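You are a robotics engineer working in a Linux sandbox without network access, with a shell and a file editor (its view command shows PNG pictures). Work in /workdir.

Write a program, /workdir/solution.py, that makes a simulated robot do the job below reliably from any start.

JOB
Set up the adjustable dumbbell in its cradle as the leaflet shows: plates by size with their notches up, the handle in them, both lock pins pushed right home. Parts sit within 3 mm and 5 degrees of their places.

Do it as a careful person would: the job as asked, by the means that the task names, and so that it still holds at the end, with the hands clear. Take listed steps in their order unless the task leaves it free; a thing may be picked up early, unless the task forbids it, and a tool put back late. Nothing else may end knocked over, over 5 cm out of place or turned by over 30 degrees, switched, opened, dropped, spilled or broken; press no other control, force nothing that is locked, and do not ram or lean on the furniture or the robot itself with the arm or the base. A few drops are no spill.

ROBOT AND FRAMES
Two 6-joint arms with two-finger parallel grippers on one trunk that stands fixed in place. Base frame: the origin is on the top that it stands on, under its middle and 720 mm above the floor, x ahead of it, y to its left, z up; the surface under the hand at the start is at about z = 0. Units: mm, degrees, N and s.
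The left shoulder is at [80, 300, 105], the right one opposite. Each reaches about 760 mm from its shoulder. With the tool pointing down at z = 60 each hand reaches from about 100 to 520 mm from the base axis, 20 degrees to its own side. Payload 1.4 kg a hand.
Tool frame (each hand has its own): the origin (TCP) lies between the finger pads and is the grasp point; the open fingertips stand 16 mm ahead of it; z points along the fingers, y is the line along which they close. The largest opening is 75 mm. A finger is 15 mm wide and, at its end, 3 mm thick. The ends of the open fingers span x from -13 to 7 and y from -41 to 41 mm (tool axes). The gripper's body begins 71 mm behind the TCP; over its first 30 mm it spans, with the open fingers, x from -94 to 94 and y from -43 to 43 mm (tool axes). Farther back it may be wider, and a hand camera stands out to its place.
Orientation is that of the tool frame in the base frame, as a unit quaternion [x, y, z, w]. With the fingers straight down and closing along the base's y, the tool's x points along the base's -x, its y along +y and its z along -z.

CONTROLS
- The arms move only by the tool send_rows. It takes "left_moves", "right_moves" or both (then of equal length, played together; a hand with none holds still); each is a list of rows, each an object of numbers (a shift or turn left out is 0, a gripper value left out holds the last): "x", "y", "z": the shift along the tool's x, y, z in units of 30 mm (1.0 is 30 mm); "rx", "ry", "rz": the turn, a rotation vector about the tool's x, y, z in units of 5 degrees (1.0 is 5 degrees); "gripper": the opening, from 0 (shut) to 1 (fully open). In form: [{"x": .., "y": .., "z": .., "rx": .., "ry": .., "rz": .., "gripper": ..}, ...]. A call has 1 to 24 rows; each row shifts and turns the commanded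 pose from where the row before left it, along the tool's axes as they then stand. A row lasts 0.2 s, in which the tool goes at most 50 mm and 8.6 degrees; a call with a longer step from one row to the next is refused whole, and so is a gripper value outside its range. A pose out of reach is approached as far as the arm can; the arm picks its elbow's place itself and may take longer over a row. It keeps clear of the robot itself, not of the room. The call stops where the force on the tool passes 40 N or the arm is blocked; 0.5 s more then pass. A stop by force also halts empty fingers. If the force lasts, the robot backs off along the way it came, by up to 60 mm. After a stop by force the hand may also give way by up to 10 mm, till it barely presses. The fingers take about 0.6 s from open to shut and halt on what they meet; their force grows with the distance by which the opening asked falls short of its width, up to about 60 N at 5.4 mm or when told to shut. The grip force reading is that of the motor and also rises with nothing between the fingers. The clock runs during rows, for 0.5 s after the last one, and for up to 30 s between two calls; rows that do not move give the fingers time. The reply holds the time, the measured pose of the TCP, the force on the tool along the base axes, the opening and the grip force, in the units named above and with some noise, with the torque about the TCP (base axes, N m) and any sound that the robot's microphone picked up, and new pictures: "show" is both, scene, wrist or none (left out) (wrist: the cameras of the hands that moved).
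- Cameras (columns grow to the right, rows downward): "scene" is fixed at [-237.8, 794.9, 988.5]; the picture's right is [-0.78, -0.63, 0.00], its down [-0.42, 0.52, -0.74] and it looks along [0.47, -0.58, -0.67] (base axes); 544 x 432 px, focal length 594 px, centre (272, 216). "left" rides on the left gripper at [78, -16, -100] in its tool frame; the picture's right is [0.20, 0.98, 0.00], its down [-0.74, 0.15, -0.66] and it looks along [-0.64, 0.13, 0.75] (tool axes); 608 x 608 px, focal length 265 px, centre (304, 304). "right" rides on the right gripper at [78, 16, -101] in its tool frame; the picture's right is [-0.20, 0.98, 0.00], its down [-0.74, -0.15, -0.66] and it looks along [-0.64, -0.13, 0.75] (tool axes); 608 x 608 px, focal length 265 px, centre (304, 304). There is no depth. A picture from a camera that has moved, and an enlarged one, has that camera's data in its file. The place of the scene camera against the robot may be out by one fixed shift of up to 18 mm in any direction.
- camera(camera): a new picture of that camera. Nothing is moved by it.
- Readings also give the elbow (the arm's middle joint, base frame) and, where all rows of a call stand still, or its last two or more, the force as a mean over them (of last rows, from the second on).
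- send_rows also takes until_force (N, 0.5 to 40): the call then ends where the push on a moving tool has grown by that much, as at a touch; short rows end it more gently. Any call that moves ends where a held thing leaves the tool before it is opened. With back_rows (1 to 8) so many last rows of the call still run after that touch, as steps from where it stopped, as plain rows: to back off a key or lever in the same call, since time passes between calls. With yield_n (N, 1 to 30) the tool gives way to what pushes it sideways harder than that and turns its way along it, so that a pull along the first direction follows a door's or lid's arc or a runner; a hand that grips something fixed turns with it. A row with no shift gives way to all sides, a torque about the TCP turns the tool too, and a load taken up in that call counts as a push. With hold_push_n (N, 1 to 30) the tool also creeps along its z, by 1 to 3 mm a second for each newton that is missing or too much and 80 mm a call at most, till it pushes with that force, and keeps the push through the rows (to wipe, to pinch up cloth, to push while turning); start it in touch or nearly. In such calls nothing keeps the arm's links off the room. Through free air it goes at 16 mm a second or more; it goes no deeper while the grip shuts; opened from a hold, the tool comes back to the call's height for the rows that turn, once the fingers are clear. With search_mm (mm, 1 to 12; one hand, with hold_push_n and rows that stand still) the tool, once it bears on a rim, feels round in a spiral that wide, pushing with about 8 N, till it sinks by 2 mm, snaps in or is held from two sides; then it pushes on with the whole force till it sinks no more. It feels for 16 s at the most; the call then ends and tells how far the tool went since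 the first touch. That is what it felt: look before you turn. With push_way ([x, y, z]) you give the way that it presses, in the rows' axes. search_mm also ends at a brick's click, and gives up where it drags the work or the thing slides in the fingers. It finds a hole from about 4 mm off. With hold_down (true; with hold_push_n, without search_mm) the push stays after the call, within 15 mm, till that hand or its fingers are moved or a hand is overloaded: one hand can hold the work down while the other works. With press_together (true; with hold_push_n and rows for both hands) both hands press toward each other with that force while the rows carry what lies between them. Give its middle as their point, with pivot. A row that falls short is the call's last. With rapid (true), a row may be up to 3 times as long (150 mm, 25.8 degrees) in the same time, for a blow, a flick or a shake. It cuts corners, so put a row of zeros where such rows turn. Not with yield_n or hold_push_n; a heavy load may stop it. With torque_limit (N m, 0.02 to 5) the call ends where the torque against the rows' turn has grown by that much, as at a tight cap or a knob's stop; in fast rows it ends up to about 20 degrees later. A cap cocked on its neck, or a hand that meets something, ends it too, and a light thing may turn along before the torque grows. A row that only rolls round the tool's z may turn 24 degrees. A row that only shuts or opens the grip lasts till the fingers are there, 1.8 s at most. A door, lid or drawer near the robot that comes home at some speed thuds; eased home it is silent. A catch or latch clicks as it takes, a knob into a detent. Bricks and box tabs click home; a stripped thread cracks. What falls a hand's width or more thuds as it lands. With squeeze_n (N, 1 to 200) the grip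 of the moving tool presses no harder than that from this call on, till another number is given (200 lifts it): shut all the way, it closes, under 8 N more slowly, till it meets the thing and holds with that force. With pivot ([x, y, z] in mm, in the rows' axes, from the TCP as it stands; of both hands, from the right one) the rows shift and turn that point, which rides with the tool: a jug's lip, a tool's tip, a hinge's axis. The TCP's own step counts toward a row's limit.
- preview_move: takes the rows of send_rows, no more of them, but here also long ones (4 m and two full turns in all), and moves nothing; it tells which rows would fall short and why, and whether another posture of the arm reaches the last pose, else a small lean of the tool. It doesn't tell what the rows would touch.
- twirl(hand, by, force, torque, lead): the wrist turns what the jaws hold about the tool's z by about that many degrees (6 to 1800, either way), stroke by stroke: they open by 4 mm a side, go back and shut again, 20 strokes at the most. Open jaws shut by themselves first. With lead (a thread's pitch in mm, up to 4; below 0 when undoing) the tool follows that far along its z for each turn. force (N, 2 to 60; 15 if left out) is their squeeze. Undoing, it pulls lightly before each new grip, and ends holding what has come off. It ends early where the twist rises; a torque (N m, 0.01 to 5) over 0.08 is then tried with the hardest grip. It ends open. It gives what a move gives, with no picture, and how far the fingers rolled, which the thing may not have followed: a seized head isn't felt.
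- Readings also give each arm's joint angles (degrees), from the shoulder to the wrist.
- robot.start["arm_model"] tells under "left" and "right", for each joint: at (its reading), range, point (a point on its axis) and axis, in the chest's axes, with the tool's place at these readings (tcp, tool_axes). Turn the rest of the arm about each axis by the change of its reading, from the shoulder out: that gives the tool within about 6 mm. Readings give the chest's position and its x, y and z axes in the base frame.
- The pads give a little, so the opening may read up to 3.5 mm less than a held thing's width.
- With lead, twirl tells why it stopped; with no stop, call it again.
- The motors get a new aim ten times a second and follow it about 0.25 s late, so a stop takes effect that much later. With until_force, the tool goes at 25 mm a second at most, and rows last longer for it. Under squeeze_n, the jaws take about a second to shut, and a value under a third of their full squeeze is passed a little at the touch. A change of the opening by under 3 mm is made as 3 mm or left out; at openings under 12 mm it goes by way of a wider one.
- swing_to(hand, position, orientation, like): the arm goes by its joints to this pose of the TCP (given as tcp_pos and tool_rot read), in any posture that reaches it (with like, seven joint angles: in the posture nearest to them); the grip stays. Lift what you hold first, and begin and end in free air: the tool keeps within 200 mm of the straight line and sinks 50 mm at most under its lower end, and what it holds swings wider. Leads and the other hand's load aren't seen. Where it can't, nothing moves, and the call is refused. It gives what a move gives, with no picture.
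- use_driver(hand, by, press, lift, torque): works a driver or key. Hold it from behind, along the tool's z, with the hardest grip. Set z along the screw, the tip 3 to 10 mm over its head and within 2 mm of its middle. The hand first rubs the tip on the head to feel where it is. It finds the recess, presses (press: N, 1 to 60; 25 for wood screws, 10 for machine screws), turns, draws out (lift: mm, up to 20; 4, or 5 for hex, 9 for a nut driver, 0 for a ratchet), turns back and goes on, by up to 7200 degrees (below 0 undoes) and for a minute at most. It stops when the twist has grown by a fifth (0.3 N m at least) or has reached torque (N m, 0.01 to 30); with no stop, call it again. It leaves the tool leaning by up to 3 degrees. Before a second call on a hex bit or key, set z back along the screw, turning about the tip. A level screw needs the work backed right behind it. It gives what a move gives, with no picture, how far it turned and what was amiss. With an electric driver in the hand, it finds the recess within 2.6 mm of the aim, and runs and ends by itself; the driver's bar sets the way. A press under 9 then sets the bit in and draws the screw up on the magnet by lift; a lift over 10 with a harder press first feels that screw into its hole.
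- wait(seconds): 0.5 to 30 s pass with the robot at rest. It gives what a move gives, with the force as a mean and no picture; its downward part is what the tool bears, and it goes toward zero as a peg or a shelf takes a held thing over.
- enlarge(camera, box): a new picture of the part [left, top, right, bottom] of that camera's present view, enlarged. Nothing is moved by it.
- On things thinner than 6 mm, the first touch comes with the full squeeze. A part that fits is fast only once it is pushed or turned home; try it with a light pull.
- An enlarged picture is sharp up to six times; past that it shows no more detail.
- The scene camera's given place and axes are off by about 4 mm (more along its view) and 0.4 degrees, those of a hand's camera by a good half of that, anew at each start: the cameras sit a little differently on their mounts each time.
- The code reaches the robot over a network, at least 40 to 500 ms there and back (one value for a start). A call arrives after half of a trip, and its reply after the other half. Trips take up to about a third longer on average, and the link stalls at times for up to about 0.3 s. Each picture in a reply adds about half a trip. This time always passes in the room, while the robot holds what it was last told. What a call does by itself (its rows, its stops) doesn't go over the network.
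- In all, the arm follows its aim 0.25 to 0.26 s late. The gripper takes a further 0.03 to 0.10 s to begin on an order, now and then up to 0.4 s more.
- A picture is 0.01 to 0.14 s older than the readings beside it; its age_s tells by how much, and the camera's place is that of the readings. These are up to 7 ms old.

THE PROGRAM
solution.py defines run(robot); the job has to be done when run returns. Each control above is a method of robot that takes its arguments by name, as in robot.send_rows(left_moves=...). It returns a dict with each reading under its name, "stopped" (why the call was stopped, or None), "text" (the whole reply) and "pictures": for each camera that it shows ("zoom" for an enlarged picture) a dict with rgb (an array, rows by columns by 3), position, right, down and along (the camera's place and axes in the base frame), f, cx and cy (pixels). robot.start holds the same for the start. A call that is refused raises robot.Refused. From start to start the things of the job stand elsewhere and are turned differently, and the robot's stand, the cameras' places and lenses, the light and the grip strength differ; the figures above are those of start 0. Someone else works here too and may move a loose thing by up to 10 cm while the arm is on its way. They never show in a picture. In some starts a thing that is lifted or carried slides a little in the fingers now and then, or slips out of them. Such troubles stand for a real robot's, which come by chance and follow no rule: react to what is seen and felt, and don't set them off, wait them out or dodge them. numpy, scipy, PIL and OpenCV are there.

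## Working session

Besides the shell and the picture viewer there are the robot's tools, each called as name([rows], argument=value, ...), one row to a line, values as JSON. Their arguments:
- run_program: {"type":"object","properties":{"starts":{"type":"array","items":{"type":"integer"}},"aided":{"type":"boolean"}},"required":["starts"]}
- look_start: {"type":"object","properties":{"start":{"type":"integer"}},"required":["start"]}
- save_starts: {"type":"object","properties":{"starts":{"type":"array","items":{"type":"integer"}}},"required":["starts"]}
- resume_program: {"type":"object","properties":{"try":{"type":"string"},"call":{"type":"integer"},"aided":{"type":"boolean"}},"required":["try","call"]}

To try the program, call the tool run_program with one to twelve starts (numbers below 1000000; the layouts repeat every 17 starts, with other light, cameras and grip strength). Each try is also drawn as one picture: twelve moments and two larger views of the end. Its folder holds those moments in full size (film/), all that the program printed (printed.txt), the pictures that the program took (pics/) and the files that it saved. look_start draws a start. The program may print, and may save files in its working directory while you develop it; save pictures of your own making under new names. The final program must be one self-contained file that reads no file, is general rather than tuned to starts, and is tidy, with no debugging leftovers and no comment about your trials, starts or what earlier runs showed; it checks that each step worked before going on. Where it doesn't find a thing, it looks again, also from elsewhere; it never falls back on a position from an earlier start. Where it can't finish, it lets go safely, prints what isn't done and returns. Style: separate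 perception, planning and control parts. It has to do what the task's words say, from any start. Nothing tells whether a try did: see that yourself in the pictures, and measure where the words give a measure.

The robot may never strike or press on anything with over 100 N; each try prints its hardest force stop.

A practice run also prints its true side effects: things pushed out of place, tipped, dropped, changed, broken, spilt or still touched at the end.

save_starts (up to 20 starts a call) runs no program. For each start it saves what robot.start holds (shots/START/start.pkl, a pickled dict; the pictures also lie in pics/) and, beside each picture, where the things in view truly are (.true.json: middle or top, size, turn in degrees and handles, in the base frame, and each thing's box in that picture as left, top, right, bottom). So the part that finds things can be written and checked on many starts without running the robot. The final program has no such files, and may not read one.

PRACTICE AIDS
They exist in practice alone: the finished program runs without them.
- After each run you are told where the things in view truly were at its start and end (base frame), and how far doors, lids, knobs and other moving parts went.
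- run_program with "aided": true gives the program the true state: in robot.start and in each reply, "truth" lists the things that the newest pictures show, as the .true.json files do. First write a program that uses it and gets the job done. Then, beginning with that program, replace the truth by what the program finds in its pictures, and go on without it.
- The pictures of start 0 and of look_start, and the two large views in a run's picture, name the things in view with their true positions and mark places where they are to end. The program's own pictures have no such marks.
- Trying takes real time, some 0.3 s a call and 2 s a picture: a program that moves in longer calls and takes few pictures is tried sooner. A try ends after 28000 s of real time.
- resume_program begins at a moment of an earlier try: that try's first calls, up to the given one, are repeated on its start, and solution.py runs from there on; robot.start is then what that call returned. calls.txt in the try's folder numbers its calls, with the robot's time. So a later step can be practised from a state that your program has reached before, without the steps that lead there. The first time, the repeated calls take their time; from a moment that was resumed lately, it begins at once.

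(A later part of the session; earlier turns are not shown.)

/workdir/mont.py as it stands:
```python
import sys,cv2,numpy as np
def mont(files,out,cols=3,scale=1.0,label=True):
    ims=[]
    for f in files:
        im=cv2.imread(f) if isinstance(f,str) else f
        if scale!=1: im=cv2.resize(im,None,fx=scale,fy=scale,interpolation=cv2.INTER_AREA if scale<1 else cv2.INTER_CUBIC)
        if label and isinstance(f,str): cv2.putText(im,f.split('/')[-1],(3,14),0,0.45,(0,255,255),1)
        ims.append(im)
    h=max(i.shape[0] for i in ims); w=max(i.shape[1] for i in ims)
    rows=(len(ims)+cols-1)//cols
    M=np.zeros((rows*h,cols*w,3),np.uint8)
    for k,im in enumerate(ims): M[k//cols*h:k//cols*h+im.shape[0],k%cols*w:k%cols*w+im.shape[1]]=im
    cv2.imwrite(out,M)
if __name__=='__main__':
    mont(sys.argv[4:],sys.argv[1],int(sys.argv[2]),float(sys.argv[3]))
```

```bash
cd /workdir/runs/012_start4; sed 's/array//g; s/  */ /g' log.txt | cut -c1-260; tail -1 calls.txt;  python3 ../../mont.py ../../pics/m.png 4 .8 s*.jpg
```

```text
 go 3 err [-6.2 1.8 -0.2 2.9 -2.8 2.5] q [ -13. -22. 119. 86. 69. -101.] c-q [ 0. 0.4 0.1 -0.2 -0.2 -0.9] F [ 0.1 -0.1 0.6] 
 pin 4 0.56 0.55 137 [-121.54 326.01 12.02 0.02 0.01 -0.1 ] (([-120., 288., 12.]), -1.0, 90)
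 go 5 err [-1.7 1.5 -2.1 -0.1 0.4 0.4] q [ -15. -16. 130. 75. 67. -106.] c-q [ 0.5 1.1 -0.1 -0.8 -0.9 -0.6] F [-0.6 0. 0.4] 
 pin 6 0.53 0.51 125 [-121.25 326.84 11.99 -0.01 -0. -0.38] (([-120., 288., 12.]), -1.0, 90)
 go 7 err [-0.5 0. -1.1 -0. 0.2 0.2] q [ -15. -15. 135. 69. 67. -106.] c-q [ 0.9 1.1 -0.2 -0.6 -0.9 -0. ] F [0.2 0.8 0.8] 
 pin 8 0.55 0.43 109 [-120.65 327.43 11.97 -0. -0. -0.6 ] (([-120., 288., 12.]), -1.0, 90)
 go 9 err [-1.1 -0.2 -0.2 0. -0. -0. ] q [ -15. -13. 140. 62. 67. -106.] c-q [ 0.9 1.4 -0.3 -0.7 -1. -0.8] F [ 0.7 -0.4 0.5] 
w 22.6
 go 11 err [-0.4 0.6 2. 0.6 -0.3 0.2] q [ -14. -17. 132. 73. 68. -106.] c-q [ 0.6 0.6 -1.4 0.1 -0.4 -0.5] F [-0.3 -1. -1.1] 
 held 12 lift 0.65 0.72 328 85 inhand [-1.19 0.51 -1.72 -0.3 -0.13 -0.95] sd [0.39 1.58 0.9 0.6 0.1 0.4 ] tip [-119.73 74.89 18.19] mid [-120.42 133.89 18.91] (([-119. , 131.1, 18. ]), -40.0, 90) w 22.6
 go 13 err [ 0.7 -0.2 -4.5 -0.3 0.4 -0.3] q [ -1. 10. 113. 61. 66. -92.] c-q [ 0.9 0.8 -1.5 -0.4 -1. 0.2] F [-1.6 -0.4 -0.8] 
 held 14 pre 0.73 0.50 82 84 inhand [-1.19 0.53 -1.78 -0.15 -0.13 -0.86] sd [0.29 0.47 0.38 0.88 0.1 0.36] tip [-1.36 30.22 -3.57] mid [-0.97 89.22 -4.08] (([-2. , 86.1, -5. ]), 18.0, 90) w 22.6
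 go 15 err [-1.5 0.6 -1.9 0.2 0.1 -0.1] q [ 2. 8. 114. 60. 66. -88.] c-q [ 0.8 -0.1 -0.9 -0.3 -0.2 0.2] F [0.6 0.5 0.3] 
 held 16 servo 0.68 0.50 88 84 inhand [-1.15 0.54 -1.82 0.08 -0.13 -0.74] sd [0.31 0.47 0.37 0.56 0.1 0.32] tip [-2.89 14.12 -1.63] mid [-2.74 73.12 -1.72] (([-3. , 70.1, -3. ]), -10.0, 90) w 22.6
 go 17 err [-1.1 0.8 -1.8 -0. 0.2 -0.2] q [ 3. 8. 114. 59. 66. -88.] c-q [ 1. 1.1 -1.8 -0.3 -0.1 0.5] F [-1.4 0.2 -1. ] 
 held 18 servo 0.70 0.52 90 83 inhand [-1.09 0.53 -1.8 0.12 -0.13 -0.64] sd [0.32 0.47 0.37 0.53 0.1 0.33] tip [-2.77 11.2 -1.66] mid [-2.45 70.2 -1.83] (([-3. , 67.1, -3. ]), -10.0, 90) w 22.6
 go 19 err [ 0.8 -0. -0.4 -0. 0. 0.2] q [ 4. 8. 113. 59. 66. -86.] c-q [ 0.9 -0.2 -1.5 -0.2 -0.1 0.2] F [ 0.5 0.5 -2.1] 
 held 20 servo 0.72 0.55 88 83 inhand [-1.02 0.52 -1.81 0.2 -0.13 -0.53] sd [0.31 0.47 0.38 0.51 0.1 0.32] tip [ 0.18 8.34 -0.36] mid [ 0.02 67.34 -0.55] (([-1. , 65.1, -2. ]), -13.0, 90) w 22.6
 go 21 err [-3.4 9.9 -0.2 2.4 0.4 0.9] q [ 7. 8. 114. 58. 69. -82.] c-q [ 1.4 0.3 -1.5 -0.9 -2.5 -0. ] F [ 0.8 2.4 -1.8] 
 held 22 in 0.69 0.54 83 83 inhand [-1.07 0.5 -1.8 0.11 -0.13 -0.53] sd [0.33 0.47 0.38 0.52 0.1 0.32] tip [-3.02 0.9 -5.21] mid [-3.85 59.84 -2.67] (([-4. , 58.1, -4. ]), -64.0, 87) w 22.6
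 go 23 err [-5.4 32.4 -0.5 7. 1.1 2.4] q [ 10. 8. 113. 59. 73. -78.] c-q [ 2.9 1.5 -1.8 -2.9 -7.9 0.4] F [-1.8 10.8 1.8] 
 held 24 in 0.65 0.39 71 82 inhand [-1.14 0.55 -1.92 0.11 -0.13 -0.46] sd [0.31 0.47 0.38 0.94 0.1 0.36] tip [ -2.3 -0.23 -13.88] mid [-4.61 58.29 -6.72] (([-5. , 58.1, -6. ]), -55.0, 86) w 22.6
 go 25 err [-8.9 49.6 -0. 11.4 2. 3.8] q [ 13. 9. 113. 59. 78. -73.] c-q [ 3.6 1.4 -1.7 -5. -11.8 -0.1] F [-2.4 14.9 2.6] 
 held 26 in 0.36 0.44 59 88 inhand [-1.48 0.61 -2.09 0.27 -0.13 -0.64] sd [0.27 0.47 0.38 0.8 0.1 0.31] tip [ -2.54 -0.46 -21.69] mid [ -6.48 57.27 -10.17] (([-7. , 58.1, -6. ]), -47.0, 85) w 22.6
 go 29 err [-1.7 -1.9 1.6 0.2 0.3 0.2] q [ 8. 7. 109. 66. 78. -78.] c-q [-0.1 -0.1 -1.4 0.1 -1.3 -1.3] F [ 0.8 0. -0.1] 
(([ -4., 216., 19.]), 28.0, 97)
 go 31 err [ 0.6 0.9 0.6 -0.1 -0.4 -0.4] q [ 4. -2. 104. 65. 68. -53.] c-q [ 0.2 -0. -1.5 -0.5 -1. 0.4] F [-0.1 0.1 -1. ] 
 go 32 err [-1. 3.8 -0.7 -3.2 -3.6 -1.9] q [-46. -4. 115. 86. 70. 38.] c-q [-0.7 -1.1 0.7 0.2 -0.4 0.3] F [-0.2 -1. 0. ] 
 pin 33 0.49 0.47 137 [121.47 321.36 11.71 -0.12 -0.1 0.11] (([-120., -288., 12.]), -179.0, 90)
 go 34 err [-0.1 0.4 -1.6 -0.2 0.3 0.1] q [-45. 5. 123. 75. 71. 38.] c-q [-0.3 -0.1 0.8 -0.4 0.4 -0.6] F [-0.3 -1.3 -0.7] 
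 pin 35 0.00 0.47 135 [120.99 322.02 11.69 0.02 0.02 0.33] (([-120., -288., 12.]), -179.0, 90)
 go 36 err [ 0.3 1. 1. 0.3 -0. 0. ] q [-45. 8. 126. 69. 70. 37.] c-q [-0.2 -0.1 0.9 -0.8 -0.2 -0.5] F [0.8 0.1 1.1] 
 pin 37 0.00 0.47 135 [120.7 322.55 11.6 0.03 0. 0.13] (([-120., -288., 12.]), -179.0, 90)
 go 38 err [ 0.2 0.5 -0.9 -0.2 0.3 0.1] q [-45. 11. 129. 63. 71. 38.] c-q [-0.5 -0.2 0.9 -0.6 0.4 0.1] F [ 1. -0.5 0.9] 
w 22.7
 go 40 err [ 0.7 -3. -0.9 -0.4 -0.5 -0.5] q [-46. 6. 124. 72. 70. 37.] c-q [-0.4 -1.4 -0.4 0.8 0.6 -0.6] F [-0.4 0. -1.3] 
 held 41 lift 0.00 0.49 0 126 inhand [ 0.97 -0.48 -1.12 -0.11 0.09 0.62] sd [0.38 0.48 1.57 1.42 0.1 0.41] tip [117.56 73.5 13.57] mid [118.63 132.49 14.15] (([121. , 133.1, 16. ]), -11.0, 90) w 22.7
 go 42 err [-1.1 -1. 0.7 0.1 0.3 0. ] q [-25. 21. 108. 66. 65. 57.] c-q [-0.5 -1.5 1.1 -0.7 0.4 -0.5] F [ 1.7 0.5 -0.5] 
 held 43 pre 0.40 0.27 131 122 inhand [ 1.03 -0.45 -1.1 -0.15 0.09 0.52] sd [0.27 0.36 0.48 0.87 0.1 0.32] tip [ 1.58 30.43 0.05] mid [ 1.29 89.43 -0. ] (([ 4. , 91.1, 3. ]), 16.0, 90) w 22.7
 go 44 err [ 0.1 -0.4 -0.6 -0.3 -0.1 0.4] q [-22. 19. 111. 63. 64. 60.] c-q [-0. -1.5 1.1 -0.6 -0.9 0.6] F [ 1.4 -1.8 -0.5] 
 held 45 servo 0.42 0.25 196 121 inhand [ 1.09 -0.49 -1.09 -0.19 0.09 0.4 ] sd [0.27 0.34 0.48 0.78 0.1 0.35] tip [ 1.98 14.63 -3.46] mid [ 1.53 73.63 -3.02] (([ 4. , 76.1, 1. ]), -3.0, 90) w 22.7
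 go 46 err [-0.2 -0.4 -0.4 0.1 0.1 0.1] q [-22. 19. 111. 63. 64. 61.] c-q [ 0.1 -1.7 1.2 -0.7 -0.7 0.8] F [ 0.2 -1.6 -1.5] 
 held 47 servo 0.40 0.25 220 122 inhand [ 1.14 -0.5 -1.09 -0.17 0.09 0.31] sd [0.27 0.35 0.47 0.57 0.1 0.33] tip [ 1.26 10.44 -1.39] mid [ 0.96 69.44 -1.52] (([ 3. , 72.1, 2. ]), 15.0, 90) w 22.7
 go 48 err [-0.5 -0.7 0.4 0.2 -0.1 -0.2] q [-22. 18. 112. 63. 63. 62.] c-q [ 0.3 -1.4 1. -0.6 -0.6 0.8] F [ 1.2 -1.7 0.4] 
 held 49 servo 0.43 0.25 228 121 inhand [ 1.19 -0.6 -1.07 -0.27 0.1 0.23] sd [0.27 0.36 0.47 0.58 0.1 0.34] tip [ 0.79 9.04 -0.95] mid [ 0.89 68.04 -0.98] (([ 3. , 71.1, 3. ]), 14.0, 90) w 22.7
 go 50 err [ 1.5 -0.8 -1.7 -0.4 -0.2 0. ] q [-18. 17. 114. 60. 63. 65.] c-q [ 0.2 -1.7 1.1 -0.1 -0.9 0.7] F [ 0.9 -1.9 -1.9] 
 held 51 in 0.46 0.23 299 105 inhand [ 1.22 -0.58 -1.07 -0.32 0.1 0.23] sd [0.27 0.39 0.49 0.97 0.1 0.4 ] tip [-0.29 -9.05 -3.79] mid [-0.39 49.95 -3.42] (([ 1. , 53.1, 1. ]), 0.0, 90) w 22.7
 go 52 err [ 0.9 -1.5 -2.1 -0.4 0.1 -0.1] q [-14. 15. 116. 58. 62. 70.] c-q [ 0.3 -1.8 1.1 -0.4 -1.1 0.7] F [ 1.4 -0.5 -1.9] 
 held 53 in 0.34 0.25 395 70 inhand [ 1.17 -0.6 -1.08 -0.34 0.1 0.23] sd [0.28 0.4 0.49 0.98 0.1 0.45] tip [ 0.43 -33.37 -4.2 ] mid [ 0.53 25.63 -3.84] (([ 2. , 29.1, 1. ]), -2.0, 90) w 22.7
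 go 54 err [ 0.6 -2.9 -2. -0.6 0.2 -0.5] q [ -8. 13. 119. 54. 62. 78.] c-q [ 0.5 -1.6 1. -0.4 -1.3 0.5] F [ 1. -1.3 -1.8] 
 held 55 in 0.27 0.22 565 36 inhand [ 1.13 -0.66 -1.1 -0.34 0.1 0.23] sd [0.37 0.4 0.49 0.99 0.1 0.5 ] tip [ -0.91 -66.57 -4.57] mid [-0.49 -7.57 -3.92] (([ 1. , -4.9, 1. ]), -16.0, 90) w 22.7
 go 58 err [ 1.8 1.1 2.1 0.2 -0. -0.3] q [-12. 12. 113. 62. 62. 73.] c-q [-0.5 -1.5 0.2 0.1 0.7 -0.6] F [-0.5 0.1 -0.4] 
(([ -1., -154., 35.]), 20.0, 92)
 go 61 err [-1.4 -0.2 -0. 0.4 0.1 -0.2] q [ -3. -2. 105. 67. 67. -64.] c-q [-0.2 -1.3 1. 0.1 -0. -0.5] F [ 0.9 0.3 -0.4] 
352 606.0 s send_rows
```

View /workdir/pics/m.png

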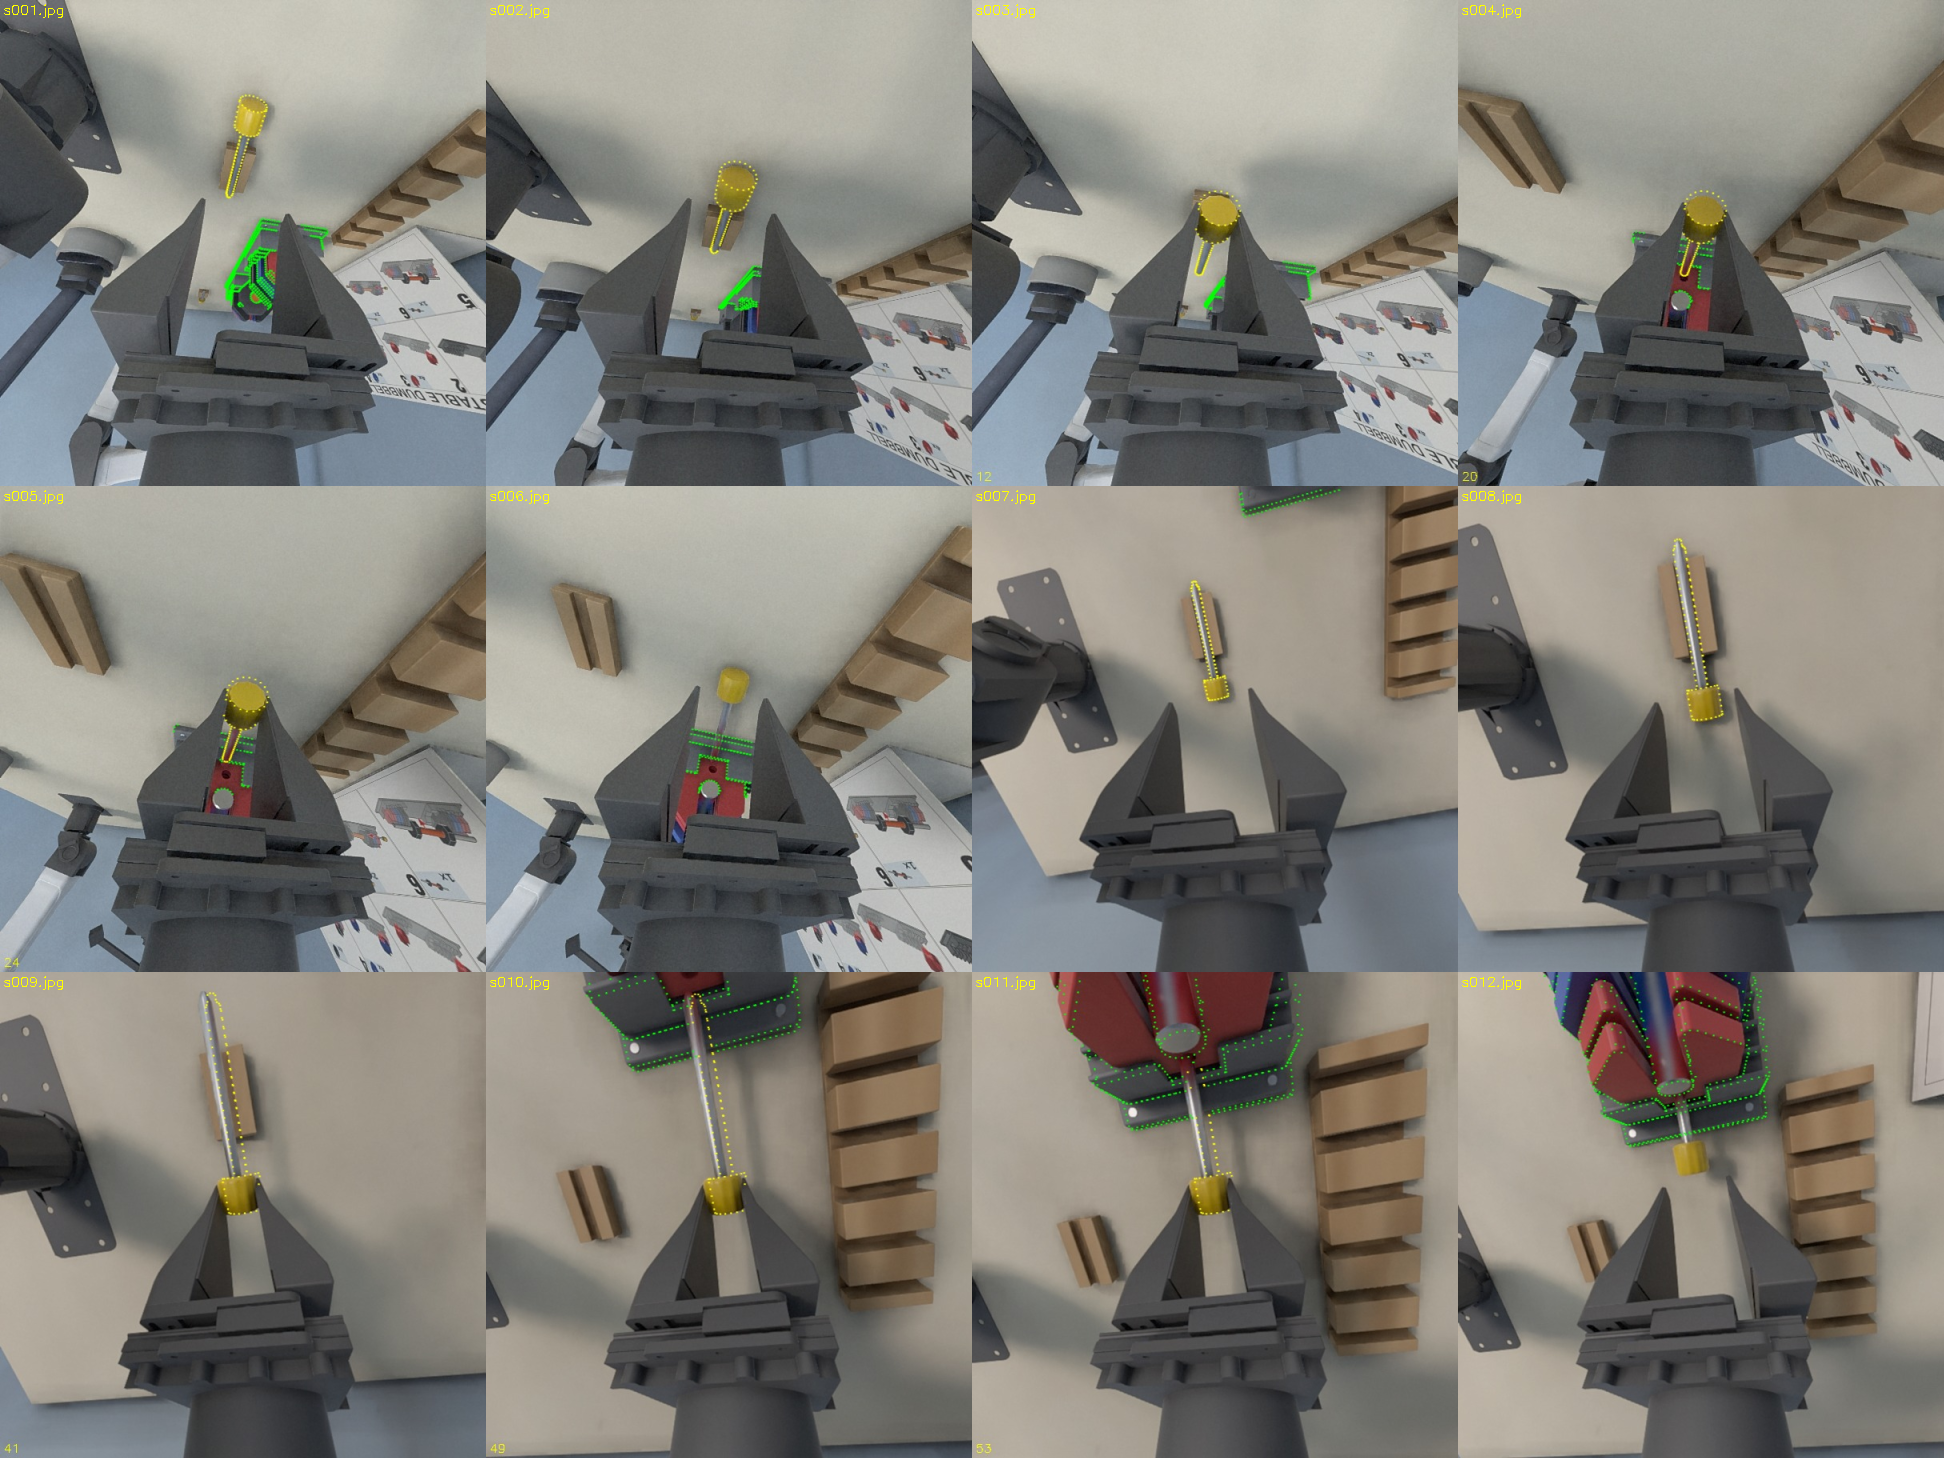

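```bash
cd /workdir/dev; ls -la . src; cat build.sh; cat src/a_base.py src/b_shapes.py
```

```text
.:
total 344
drwxr-xr-x 3 agent agent  4096 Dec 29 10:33 .
drwxr-xr-x 7 agent agent  4096 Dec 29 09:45 ..
-rw-r--r-- 1 agent agent  1134 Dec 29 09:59 an3.py
-rw-r--r-- 1 agent agent 70347 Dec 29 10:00 an3_006_start13.pkl
-rw-r--r-- 1 agent agent 70347 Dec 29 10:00 an3_006_start7.pkl
-rw-r--r-- 1 agent agent 70347 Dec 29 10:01 an3_006_start9.pkl
-rw-r--r-- 1 agent agent   574 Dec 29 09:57 an3b.py
-rw-r--r-- 1 agent agent  3280 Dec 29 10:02 an3c.py
-rw-r--r-- 1 agent agent  1250 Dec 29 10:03 an3d.py
-rw-r--r-- 1 agent agent  1611 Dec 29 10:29 an4.py
-rwxr-xr-x 1 agent agent   388 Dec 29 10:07 build.sh
-rw-r--r-- 1 agent agent  1287 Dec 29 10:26 common.py
-rw-r--r-- 1 agent agent   486 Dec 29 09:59 core.py
-rw-r--r-- 1 agent agent  2559 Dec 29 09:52 cr0.pkl
-rw-r--r-- 1 agent agent  3184 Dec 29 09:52 cr1.pkl
-rw-r--r-- 1 agent agent  3980 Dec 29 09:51 cr1.py
-rw-r--r-- 1 agent agent  3476 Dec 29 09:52 cradle_cal.py
-rw-r--r-- 1 agent agent  1898 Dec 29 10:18 dbg.py
-rw-r--r-- 1 agent agent   931 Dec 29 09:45 e1.py
-rw-r--r-- 1 agent agent  1513 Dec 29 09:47 e2.py
-rw-r--r-- 1 agent agent  1027 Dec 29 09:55 e3.py
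-rw-r--r-- 1 agent agent  2810 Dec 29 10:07 e4.py
-rw-r--r-- 1 agent agent  4655 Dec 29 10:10 e5.py
-rw-r--r-- 1 agent agent  3390 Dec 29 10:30 e6.py
-rw-r--r-- 1 agent agent  2393 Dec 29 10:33 e7.py
-rw-r--r-- 1 agent agent   962 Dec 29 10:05 fing.py
-rw-r--r-- 1 agent agent  1273 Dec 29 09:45 kin.py
-rw-r--r-- 1 agent agent  1068 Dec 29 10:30 reach.py
-rw-r--r-- 1 agent agent  2023 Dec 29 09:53 rect.py
drwxr-xr-x 2 agent agent  4096 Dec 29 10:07 src
-rw-r--r-- 1 agent agent   511 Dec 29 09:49 util.py
-rw-r--r-- 1 agent agent  5054 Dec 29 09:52 vis0.py
-rw-r--r-- 1 agent agent  2339 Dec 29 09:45 xlib.py

src:
total 44
drwxr-xr-x 2 agent agent  4096 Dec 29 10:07 .
drwxr-xr-x 3 agent agent  4096 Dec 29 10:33 ..
-rw-r--r-- 1 agent agent  1889 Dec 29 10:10 a_base.py
-rw-r--r-- 1 agent agent  6804 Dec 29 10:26 b_shapes.py
-rw-r--r-- 1 agent agent  9324 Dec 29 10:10 c_vision.py
-rw-r--r-- 1 agent agent 11527 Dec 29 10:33 e_control.py
#!/bin/bash
cd /workdir/dev
python3 - "$@" <<'P'
import sys,glob
fs=sorted(glob.glob('src/*.py'))
skip=[a[1:] for a in sys.argv[1:] if a.startswith('-')]
fs=[f for f in fs if not any(s in f for s in skip)]+[a for a in sys.argv[1:] if not a.startswith('-')]
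s='\n\n\n'.join(open(f).read().strip('\n') for f in fs)+'\n'
compile(s,'solution.py','exec');open('../solution.py','w').write(s)
P
"""Sets up the adjustable dumbbell in its cradle: plates by size, the handle, both lock pins.

The file has four parts: the shapes of the things, perception (fitting those shapes to the
hand cameras' pictures), control (arms with soft, rubbing joints) and planning (the job's steps).
Lengths are in mm, angles in degrees, and a pose is a 4x4 matrix.
"""
from collections import namedtuple

import cv2
import numpy as np
from scipy.spatial import ConvexHull
from scipy.spatial.transform import Rotation

RAD = np.pi / 180


def pose(p=(0, 0, 0), R=None):
    T = np.eye(4)
    T[:3, 3] = p
    if R is not None:
        T[:3, :3] = R
    return T


def turn(x=0.0, y=0.0, z=0.0):
    """The pose that only turns, by a rotation vector."""
    return pose(R=Rotation.from_rotvec([x, y, z], degrees=True).as_matrix())


def shift(x=0.0, y=0.0, z=0.0):
    return pose((x, y, z))


def inv(T):
    return pose(-T[:3, :3].T @ T[:3, 3], T[:3, :3].T)


def apply(T, points):
    return np.asarray(points, float) @ T[:3, :3].T + T[:3, 3]


def from_twist(x):
    """The pose for six numbers: a shift and a rotation vector."""
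    return shift(*x[:3]) @ turn(*x[3:])


def to_twist(T):
    return np.r_[T[:3, 3], Rotation.from_matrix(T[:3, :3]).as_rotvec(degrees=True)]


def adjoint(T):
    """Carries a small twist from the frame T to the frame that T is given in."""
    R = T[:3, :3]
    return np.block([[R, np.cross(T[:3, 3], R.T).T * RAD], [np.zeros((3, 3)), R]])


def spread(*sigmas):
    """A twist's covariance from six standard deviations, or from one for shifts and one for turns."""
    return np.diag(np.repeat(sigmas, 6 // len(sigmas)).astype(float) ** 2)


def carried(T, cov):
    return adjoint(T) @ cov @ adjoint(T).T


def heading(T):
    """The turn about the vertical that brings the base's y axis to the y axis of T."""
    return np.degrees(np.arctan2(-T[0, 1], T[1, 1]))


# ---------------------------------------------------------------------------------------------
# Shapes. Each thing is a set of prisms along its own y axis, with z up.
# ---------------------------------------------------------------------------------------------

COLOURS = dict(table=(165, 165, 150), grey=(90, 95, 105), red=(140, 35, 40), blue=(30, 50, 125),
               black=(42, 42, 42), steel=(105, 115, 120), orange=(170, 65, 20),
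               yellow=(170, 145, 15), wood=(105, 75, 45), finger=(45, 45, 45))
PLATE_RADIUS = dict(red=40.0, blue=46.0, black=52.0)      # in the leaflet's order
PLATE_THICKNESS = 10.0
NOTCH_HALF = 12.0
AXIS_HEIGHT = 62.0
DIVIDER_TOP = 45.4
FIRST_DIVIDER, SLOT_PITCH = 76.9, 13.8
SLOTS = dict(red=(5, 4), blue=(3, 2), black=(1, 0))       # counted from the middle outward
COLLAR_RADIUS = 40.0
HOLE_DROP = 26.0
PIN_LENGTH, KNOB_LENGTH, KNOB_RADIUS = 96.0, 22.0, 12.0
FINGERTIP = 16.0
FINGER_SECTIONS = [(16, -7, 3), (0, -16, 7), (-20, -30, 16), (-40, -55, 24), (-58, -85, 28)]   # z, far x, thickness


class Shape:
    """Convex pieces, each given as (corners, colour)."""

    def __init__(self, pieces):
        self.pieces = pieces
        planes, starts, ends = [], [], []
        for corners, _ in pieces:
            faces = ConvexHull(corners).equations
            faces = faces[[k for k, face in enumerate(faces) if not np.isclose(faces[:k], face).all(1).any()]]
            lies_on = (np.abs(corners @ faces[:, :3].T + faces[:, 3]) < 1e-4).astype(int)
            a, b = np.nonzero(np.triu(lies_on @ lies_on.T >= 2, 1))
            planes.append(faces)
            starts.append(corners[a])
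            ends.append(corners[b])
        counts = [len(faces) for faces in planes]
        self.normals, self.offsets = np.vstack(planes)[:, :3], -np.vstack(planes)[:, 3]
        self.first, self.piece_of = np.cumsum(counts) - counts, np.repeat(np.arange(len(counts)), counts)
        self.starts, self.ends = np.vstack(starts), np.vstack(ends)
        self.tones = np.log([COLOURS[colour] for _, colour in pieces])

    def joined(self, other, T):
        """This shape with another one fixed to it at pose T."""
        return Shape(self.pieces + [(apply(T, corners), colour) for corners, colour in other.pieces])

    def edge_points(self, spacing):
        """Points along all edges, and the edges' directions there."""
        span = self.ends - self.starts
        length = np.linalg.norm(span, axis=1)
        count = np.maximum(1, (length / spacing).astype(int))
        edge = np.repeat(np.arange(len(count)), count)
        part = (np.arange(len(edge)) - np.repeat(np.cumsum(count) - count, count) + 0.5) / count[edge]
        return self.starts[edge] + span[edge] * part[:, None], (span / length[:, None])[edge]

    def trace(self, T, rays):
        """Depth, normal and tone where rays from the origin first meet the shape at pose T."""
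        normals = self.normals @ T[:3, :3].T
        slope = (rays @ normals.T).astype(np.float32)
        slope[np.abs(slope) < 1e-9] = 1e-9
        t = (self.offsets + normals @ T[:3, 3]).astype(np.float32) / slope
        entering = np.where(slope < 0, t, -np.inf)
        near = np.maximum.reduceat(entering, self.first, 1)
        far = np.minimum.reduceat(np.where(slope > 0, t, np.inf), self.first, 1)
        near = np.where((near < far) & (near > 0), near, np.inf)
        piece = near.argmin(1)
        face = np.where(self.piece_of == piece[:, None], entering, -np.inf).argmax(1)
        return near.min(1), normals[face], self.tones[piece]


def prisms_shape(prisms):
    """A shape of prisms along y, each given as (corners in x and z, y from, y to, colour)."""
    return Shape([(np.array([(x, y, z) for x, z in corners for y in (y0, y1)], float), colour)
                  for corners, y0, y1, colour in prisms])


def rectangle(x0, x1, z0, z1):
    return [(x0, z0), (x1, z0), (x1, z1), (x0, z1)]


def polygon(radius, sides):
    """A regular polygon that stands on a flat; the radius is that of its flats."""
    a = (np.arange(sides) + 0.5) * 2 * np.pi / sides
    return np.c_[np.sin(a), np.cos(a)] * radius / np.cos(np.pi / sides)


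def cradle_shape():
    """The origin is on the bench, under the cradle's middle."""
    half, base = 55.5, 7.2
    prisms = [(rectangle(-59.1, 59.1, 0, base), -177.4, 177.4, 'grey')]
    seats = [(COLLAR_RADIUS, 52, 76.9), (52, 76.9, 104.5), (46, 104.5, 132.1), (40, 132.1, 161.1)]
    for end in (-1, 1):
        for radius, y0, y1 in seats:
            floor, flat = AXIS_HEIGHT - radius, 0.425 * radius
            prisms.append((rectangle(-half, half, base, floor), end * y0, end * y1, 'grey'))
            for side in (-1, 1):
                cheek = [(flat, floor), (half, floor), (half, floor + 18), (flat + 18, floor + 18)]
                prisms.append((np.array(cheek) * [side, 1], end * y0, end * y1, 'grey'))
        for k in range(7):
            y = end * (FIRST_DIVIDER + k * SLOT_PITCH)
            for side in (-1, 1):
                wall = rectangle(side * 17.15, side * half, base, DIVIDER_TOP)
                prisms.append((wall, y - 1.4, y + 1.4, 'grey'))
    return prisms_shape(prisms)


def plate_shape(colour):
    """An octagon with its notch up; the origin is its middle."""
    r, n, h = PLATE_RADIUS[colour], NOTCH_HALF, PLATE_THICKNESS / 2
    a = r * np.tan(np.pi / 8)
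    prong = np.array([(n, -r), (a, -r), (r, -a), (r, a), (a, r), (n + 2, r), (n, r - 3)])
    throat = np.array([(0, -r), (n, -r), (n, -3), (8.5, -8.5), (0, -n)])
    return prisms_shape([(part * [side, 1], -h, h, colour) for side in (-1, 1)
                  for part in (prong, throat[[0, 1, 3, 4]], throat[[1, 2, 3]])])


def handle_shape():
    """The origin is the middle of the grip."""
    prisms = [(polygon(14, 20), -55, 55, 'orange')]
    for end in (-1, 1):
        prisms += [(polygon(COLLAR_RADIUS, 8), end * 55, end * 75, 'black'),
                   (polygon(10, 20), end * 75, end * 162, 'steel')]
    return prisms_shape(prisms)


def pin_shape():
    """The origin is where the shaft leaves the knob; the shaft points along -y."""
    return prisms_shape([(polygon(KNOB_RADIUS - 0.2, 20), 0, KNOB_LENGTH, 'yellow'),
                  (polygon(4, 16), 5 - PIN_LENGTH, 0, 'steel'),
                  (polygon(2.3, 8), -PIN_LENGTH, 5 - PIN_LENGTH, 'steel')])


def finger_shape(side):
    """In the tool's frame, with the jaws shut."""
    sections = [[(x, side * y, z) for x in (far, 7) for y in (0, thick)] for z, far, thick in FINGER_SECTIONS]
    return Shape([(np.array(a + b, float), 'finger') for a, b in zip(sections, sections[1:])])


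FINGERS = {side: finger_shape(side) for side in (-1, 1)}
CRADLE, HANDLE, PIN = cradle_shape(), handle_shape(), pin_shape()
PLATES = {colour: plate_shape(colour) for colour in PLATE_RADIUS}
```

```bash
cd /workdir/dev; cat src/c_vision.py
```

```text
# ---------------------------------------------------------------------------------------------
# Perception: fitting shapes to the edges in a picture.
# ---------------------------------------------------------------------------------------------

Edges = namedtuple('Edges', 'points directions contrast')    # in the shape's own frame
Fit = namedtuple('Fit', 'pose cov support count')             # pose in the camera's frame


class View:
    """One picture with its camera's data."""

    def __init__(self, picture):
        self.rgb = np.ascontiguousarray(picture['rgb'])
        self.f = float(picture['f'])
        self.centre = np.array([picture['cx'], picture['cy']], float) - 0.5
        axes = np.c_[picture['right'], picture['down'], picture['along']]
        self.reported = pose(picture['position'], Rotation.from_matrix(axes).as_matrix())
        self.size = np.array(self.rgb.shape[1::-1])
        self.fingers = []
        self.free = np.ones(self.rgb.shape[:2], np.uint8)
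        self.tone = np.log(cv2.GaussianBlur(self.rgb.astype(np.float32), (0, 0), 0.7) + 12)

    def pixels(self, points):
        return points[..., :2] / np.maximum(points[..., 2:], 1e-3) * self.f + self.centre

    def rays(self, pixels):
        return np.c_[(pixels - self.centre) / self.f, np.ones(len(pixels))]

    def across(self, points, directions):
        """Unit vectors in the picture at right angles to the edges."""
        along = self.pixels(points + 0.1 * directions) - self.pixels(points)
        along /= np.linalg.norm(along, axis=-1, keepdims=True) + 1e-12
        return along[..., ::-1] * [-1, 1]

    def sees(self, points):
        px = self.pixels(points)
        inside = (points[:, 2] > 20) & (px > 4).all(1) & (px < self.size - 5).all(1)
        inside[inside] = self.free[px[inside, 1].astype(int), px[inside, 0].astype(int)] > 0
        return inside

    def hide(self, points, margin):
        """Rules out the part of the picture that the hull of these points covers."""
        hull = cv2.convexHull(np.int32(np.clip(self.pixels(points), -5000, 5000)))
        cv2.fillConvexPoly(self.free, hull, 0)
        cv2.polylines(self.free, [hull], True, 0, 2 * margin)

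    def add_hand(self, tool, opening):
        """Notes the fingers and rules out their body; tool is the tool's pose in the camera's frame."""
        self.fingers = [(shape, tool @ shift(y=side * opening / 2)) for side, shape in FINGERS.items()]
        self.hide(apply(tool, [(x, y, z) for x in (-94, 0) for y in (-80, 80) for z in (-55, -120)]), 5)


def read_at(image, pixels):
    px = pixels.astype(np.float32)
    return cv2.remap(image, px[..., 0], px[..., 1], cv2.INTER_LINEAR, borderMode=cv2.BORDER_REPLICATE)


def trace_bodies(bodies, rays):
    depth, normal = np.full(len(rays), np.inf), np.zeros((len(rays), 3))
    tone = np.tile(np.log(COLOURS['table']), (len(rays), 1))
    for shape, T in bodies:
        d, n, t = shape.trace(T, rays)
        nearer = d < depth
        depth[nearer], normal[nearer], tone[nearer] = d[nearer], n[nearer], t[nearer]
    return depth, normal, tone


def visible_edges(view, shape, T, others, spacing):
    """The edge points that should show, each with the step in tone expected across it."""
    points, directions = shape.edge_points(spacing)
    bodies = [(shape, T), *others, *view.fingers]
    keep = np.flatnonzero(view.sees(apply(T, points)))
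    P = apply(T, points[keep])
    front = trace_bodies(bodies, P / P[:, 2:])[0] > P[:, 2] - 0.3
    keep, P = keep[front], P[front]
    across = view.across(P, directions[keep] @ T[:3, :3].T)
    up = -view.reported[:3, :3].T @ [0, 0, -1]
    tones, clear = [], np.ones(len(P), bool)
    for side in (-1, 1):
        rays = view.rays(view.pixels(P) + side * across * 0.25 * view.f / P[:, 2:])
        depth, normal, tone = trace_bodies(bodies, rays)
        behind = np.minimum(depth - P[:, 2], 15)
        light = np.where(np.isfinite(depth), 0.35 * (normal @ up) - 0.015 * np.maximum(behind - 2, 0), 0.35)
        tones.append(tone + light[:, None])
        clear &= behind > -3
    contrast = tones[1] - tones[0]
    clear &= np.linalg.norm(contrast, axis=1) > 0.25
    return Edges(points[keep[clear]], directions[keep[clear]], contrast[clear])


def nearest_edges(view, edges, T, reach):
    """For each edge point: the offset to the picture's edge, its weight and its rate with T's twist."""
    P = apply(T, edges.points)
    across = view.across(P, edges.directions @ T[:3, :3].T)
    steps = np.arange(-reach - 1.5, reach + 1.6, 0.5)
    line = view.pixels(P)[:, None] + steps[:, None] * across[:, None]
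    along = (across[:, ::-1] * [1, -1])[:, None]
    profile = sum(read_at(view.tone, line + k * along) for k in (-1.5, 0, 1.5)) / 3
    way = edges.contrast / np.linalg.norm(edges.contrast, axis=1)[:, None]
    profile = np.einsum('nkc,nc->nk', profile, way)
    slope, steps = profile[:, 2:] - profile[:, :-2], steps[1:-1]
    inner = slope[:, 1:-1]
    peaks = (inner >= slope[:, :-2]) & (inner > slope[:, 2:]) & (inner > 0)
    merit = np.where(peaks, inner * np.exp(-(steps[1:-1] / reach) ** 2), 0)
    row, best = np.arange(len(P)), merit.argmax(1) + 1
    a, b, c = slope[row, best - 1], slope[row, best], slope[row, best + 1]
    offset = steps[best] + 0.25 * np.clip((a - c) / np.minimum(a - 2 * b + c, -1e-6), -1, 1)
    weight = np.where(merit.max(1) > 0, np.clip((b - 0.02) / 0.08, 0, 1), 0)
    pull = np.c_[across, -(across * P[:, :2]).sum(1) / P[:, 2]] * view.f / P[:, 2:] @ T[:3, :3]
    return offset, weight, np.c_[pull, np.cross(edges.points, pull) * RAD]


EDGE_NOISE = 2.0     # px; far above a single point's scatter, as neighbours err together


def refine(view, shape, T, prior, cov, others, reaches, spacing=3.0):
    """Pulls the pose T onto the picture's edges, held by the prior pose and its covariance."""
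    hold = np.linalg.inv(cov)
    for k, reach in enumerate(reaches):
        if k % 2 == 0:
            edges = visible_edges(view, shape, T, others, spacing)
        if len(edges.points) < 12:
            return Fit(T, cov, 0.0, 0)
        offset, weight, rate = nearest_edges(view, edges, T, reach)
        away, step = to_twist(inv(prior) @ T), np.zeros(6)
        for _ in range(6):
            w = weight / (1 + ((offset - rate @ step) / (0.4 * reach)) ** 2) ** 2 / EDGE_NOISE ** 2
            information = rate.T @ (rate * w[:, None]) + hold
            step = np.linalg.solve(information, rate.T @ (w * offset) - hold @ away)
        T = T @ from_twist(step)
    support = np.mean(weight * np.exp(-((offset - rate @ step) / 1.2) ** 2))
    return Fit(T, np.linalg.inv(information), float(support), len(offset))


def search(view, edges, T, cov, rng, keep):
    """Poses drawn round T, bred on ever sharper pictures; returns the best few that differ."""
    root = np.linalg.cholesky(cov)
    P = apply(T, edges.points)
    across = view.across(P, edges.directions @ T[:3, :3].T)
    strength = np.linalg.norm(edges.contrast, axis=1)
    rate = nearest_edges(view, edges, T, 1)[2] @ root
    reach = np.sqrt((rate ** 2).sum(1).mean())
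    stiffness = rate.T @ rate / len(rate)
    draws = rng.standard_normal((6000, 6)) * 1.2
    for blur in [b for b in (16, 11, 8, 5.5, 4, 2.8) if b < reach / 2] + [2, 1.4]:
        odds = strength ** (3 if blur > 3 else 1)
        use = rng.choice(len(P), 140, p=odds / odds.sum())
        twists = draws @ root.T
        turned = Rotation.from_rotvec(twists[:, 3:], degrees=True).as_matrix()
        moved = edges.points[use] @ turned.transpose(0, 2, 1) + twists[:, None, :3]
        px = view.pixels(apply(T, moved))
        image = cv2.GaussianBlur(view.tone, (0, 0), 0.6 * blur)
        step = read_at(image, px + 0.8 * blur * across[use]) - read_at(image, px - 0.8 * blur * across[use])
        along = np.einsum('pnc,nc->pn', step, edges.contrast[use] / strength[use, None])
        astray = np.sqrt(np.maximum((step ** 2).sum(2) - along ** 2, 0))
        inside = ((px > 0) & (px < view.size)).all(2)
        agreement = np.tanh(2 * (along - 0.7 * astray) / strength[use]) * inside
        merit = agreement.mean(1) - 0.004 * (draws ** 2).sum(1)
        best = draws[np.argsort(-merit)[:60]]
        jitter = np.linalg.cholesky(np.linalg.inv(stiffness / (0.7 * blur) ** 2 + 4 * np.eye(6)))
        draws = np.vstack([best, best[rng.integers(60, size=2400)] + rng.standard_normal((2400, 6)) @ jitter.T])
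    chosen = []
    for draw in best:
        if all((draw - other) @ stiffness @ (draw - other) > 9 for other in chosen):
            chosen.append(draw)
    return [T @ from_twist(root @ draw) for draw in chosen[:keep]]


def locate(view, shape, prior, cov, others=(), enough=0.6, tries=2):
    """Where a shape lies in the camera's frame, given a prior pose and the covariance of its twist."""
    best = refine(view, shape, prior, prior, cov, others, (5, 4, 3, 2, 2))
    rng = np.random.default_rng(0)
    for _ in range(tries):
        if best.support >= enough:
            break
        edges = visible_edges(view, shape, prior, others, 3.0)
        if len(edges.points) < 12:
            break
        for start in search(view, edges, prior, cov, rng, 3):
            fit = refine(view, shape, start, prior, cov, others, (5, 4, 3, 3, 2, 2))
            best = max(best, fit, key=lambda f: f.support)
    return best
```

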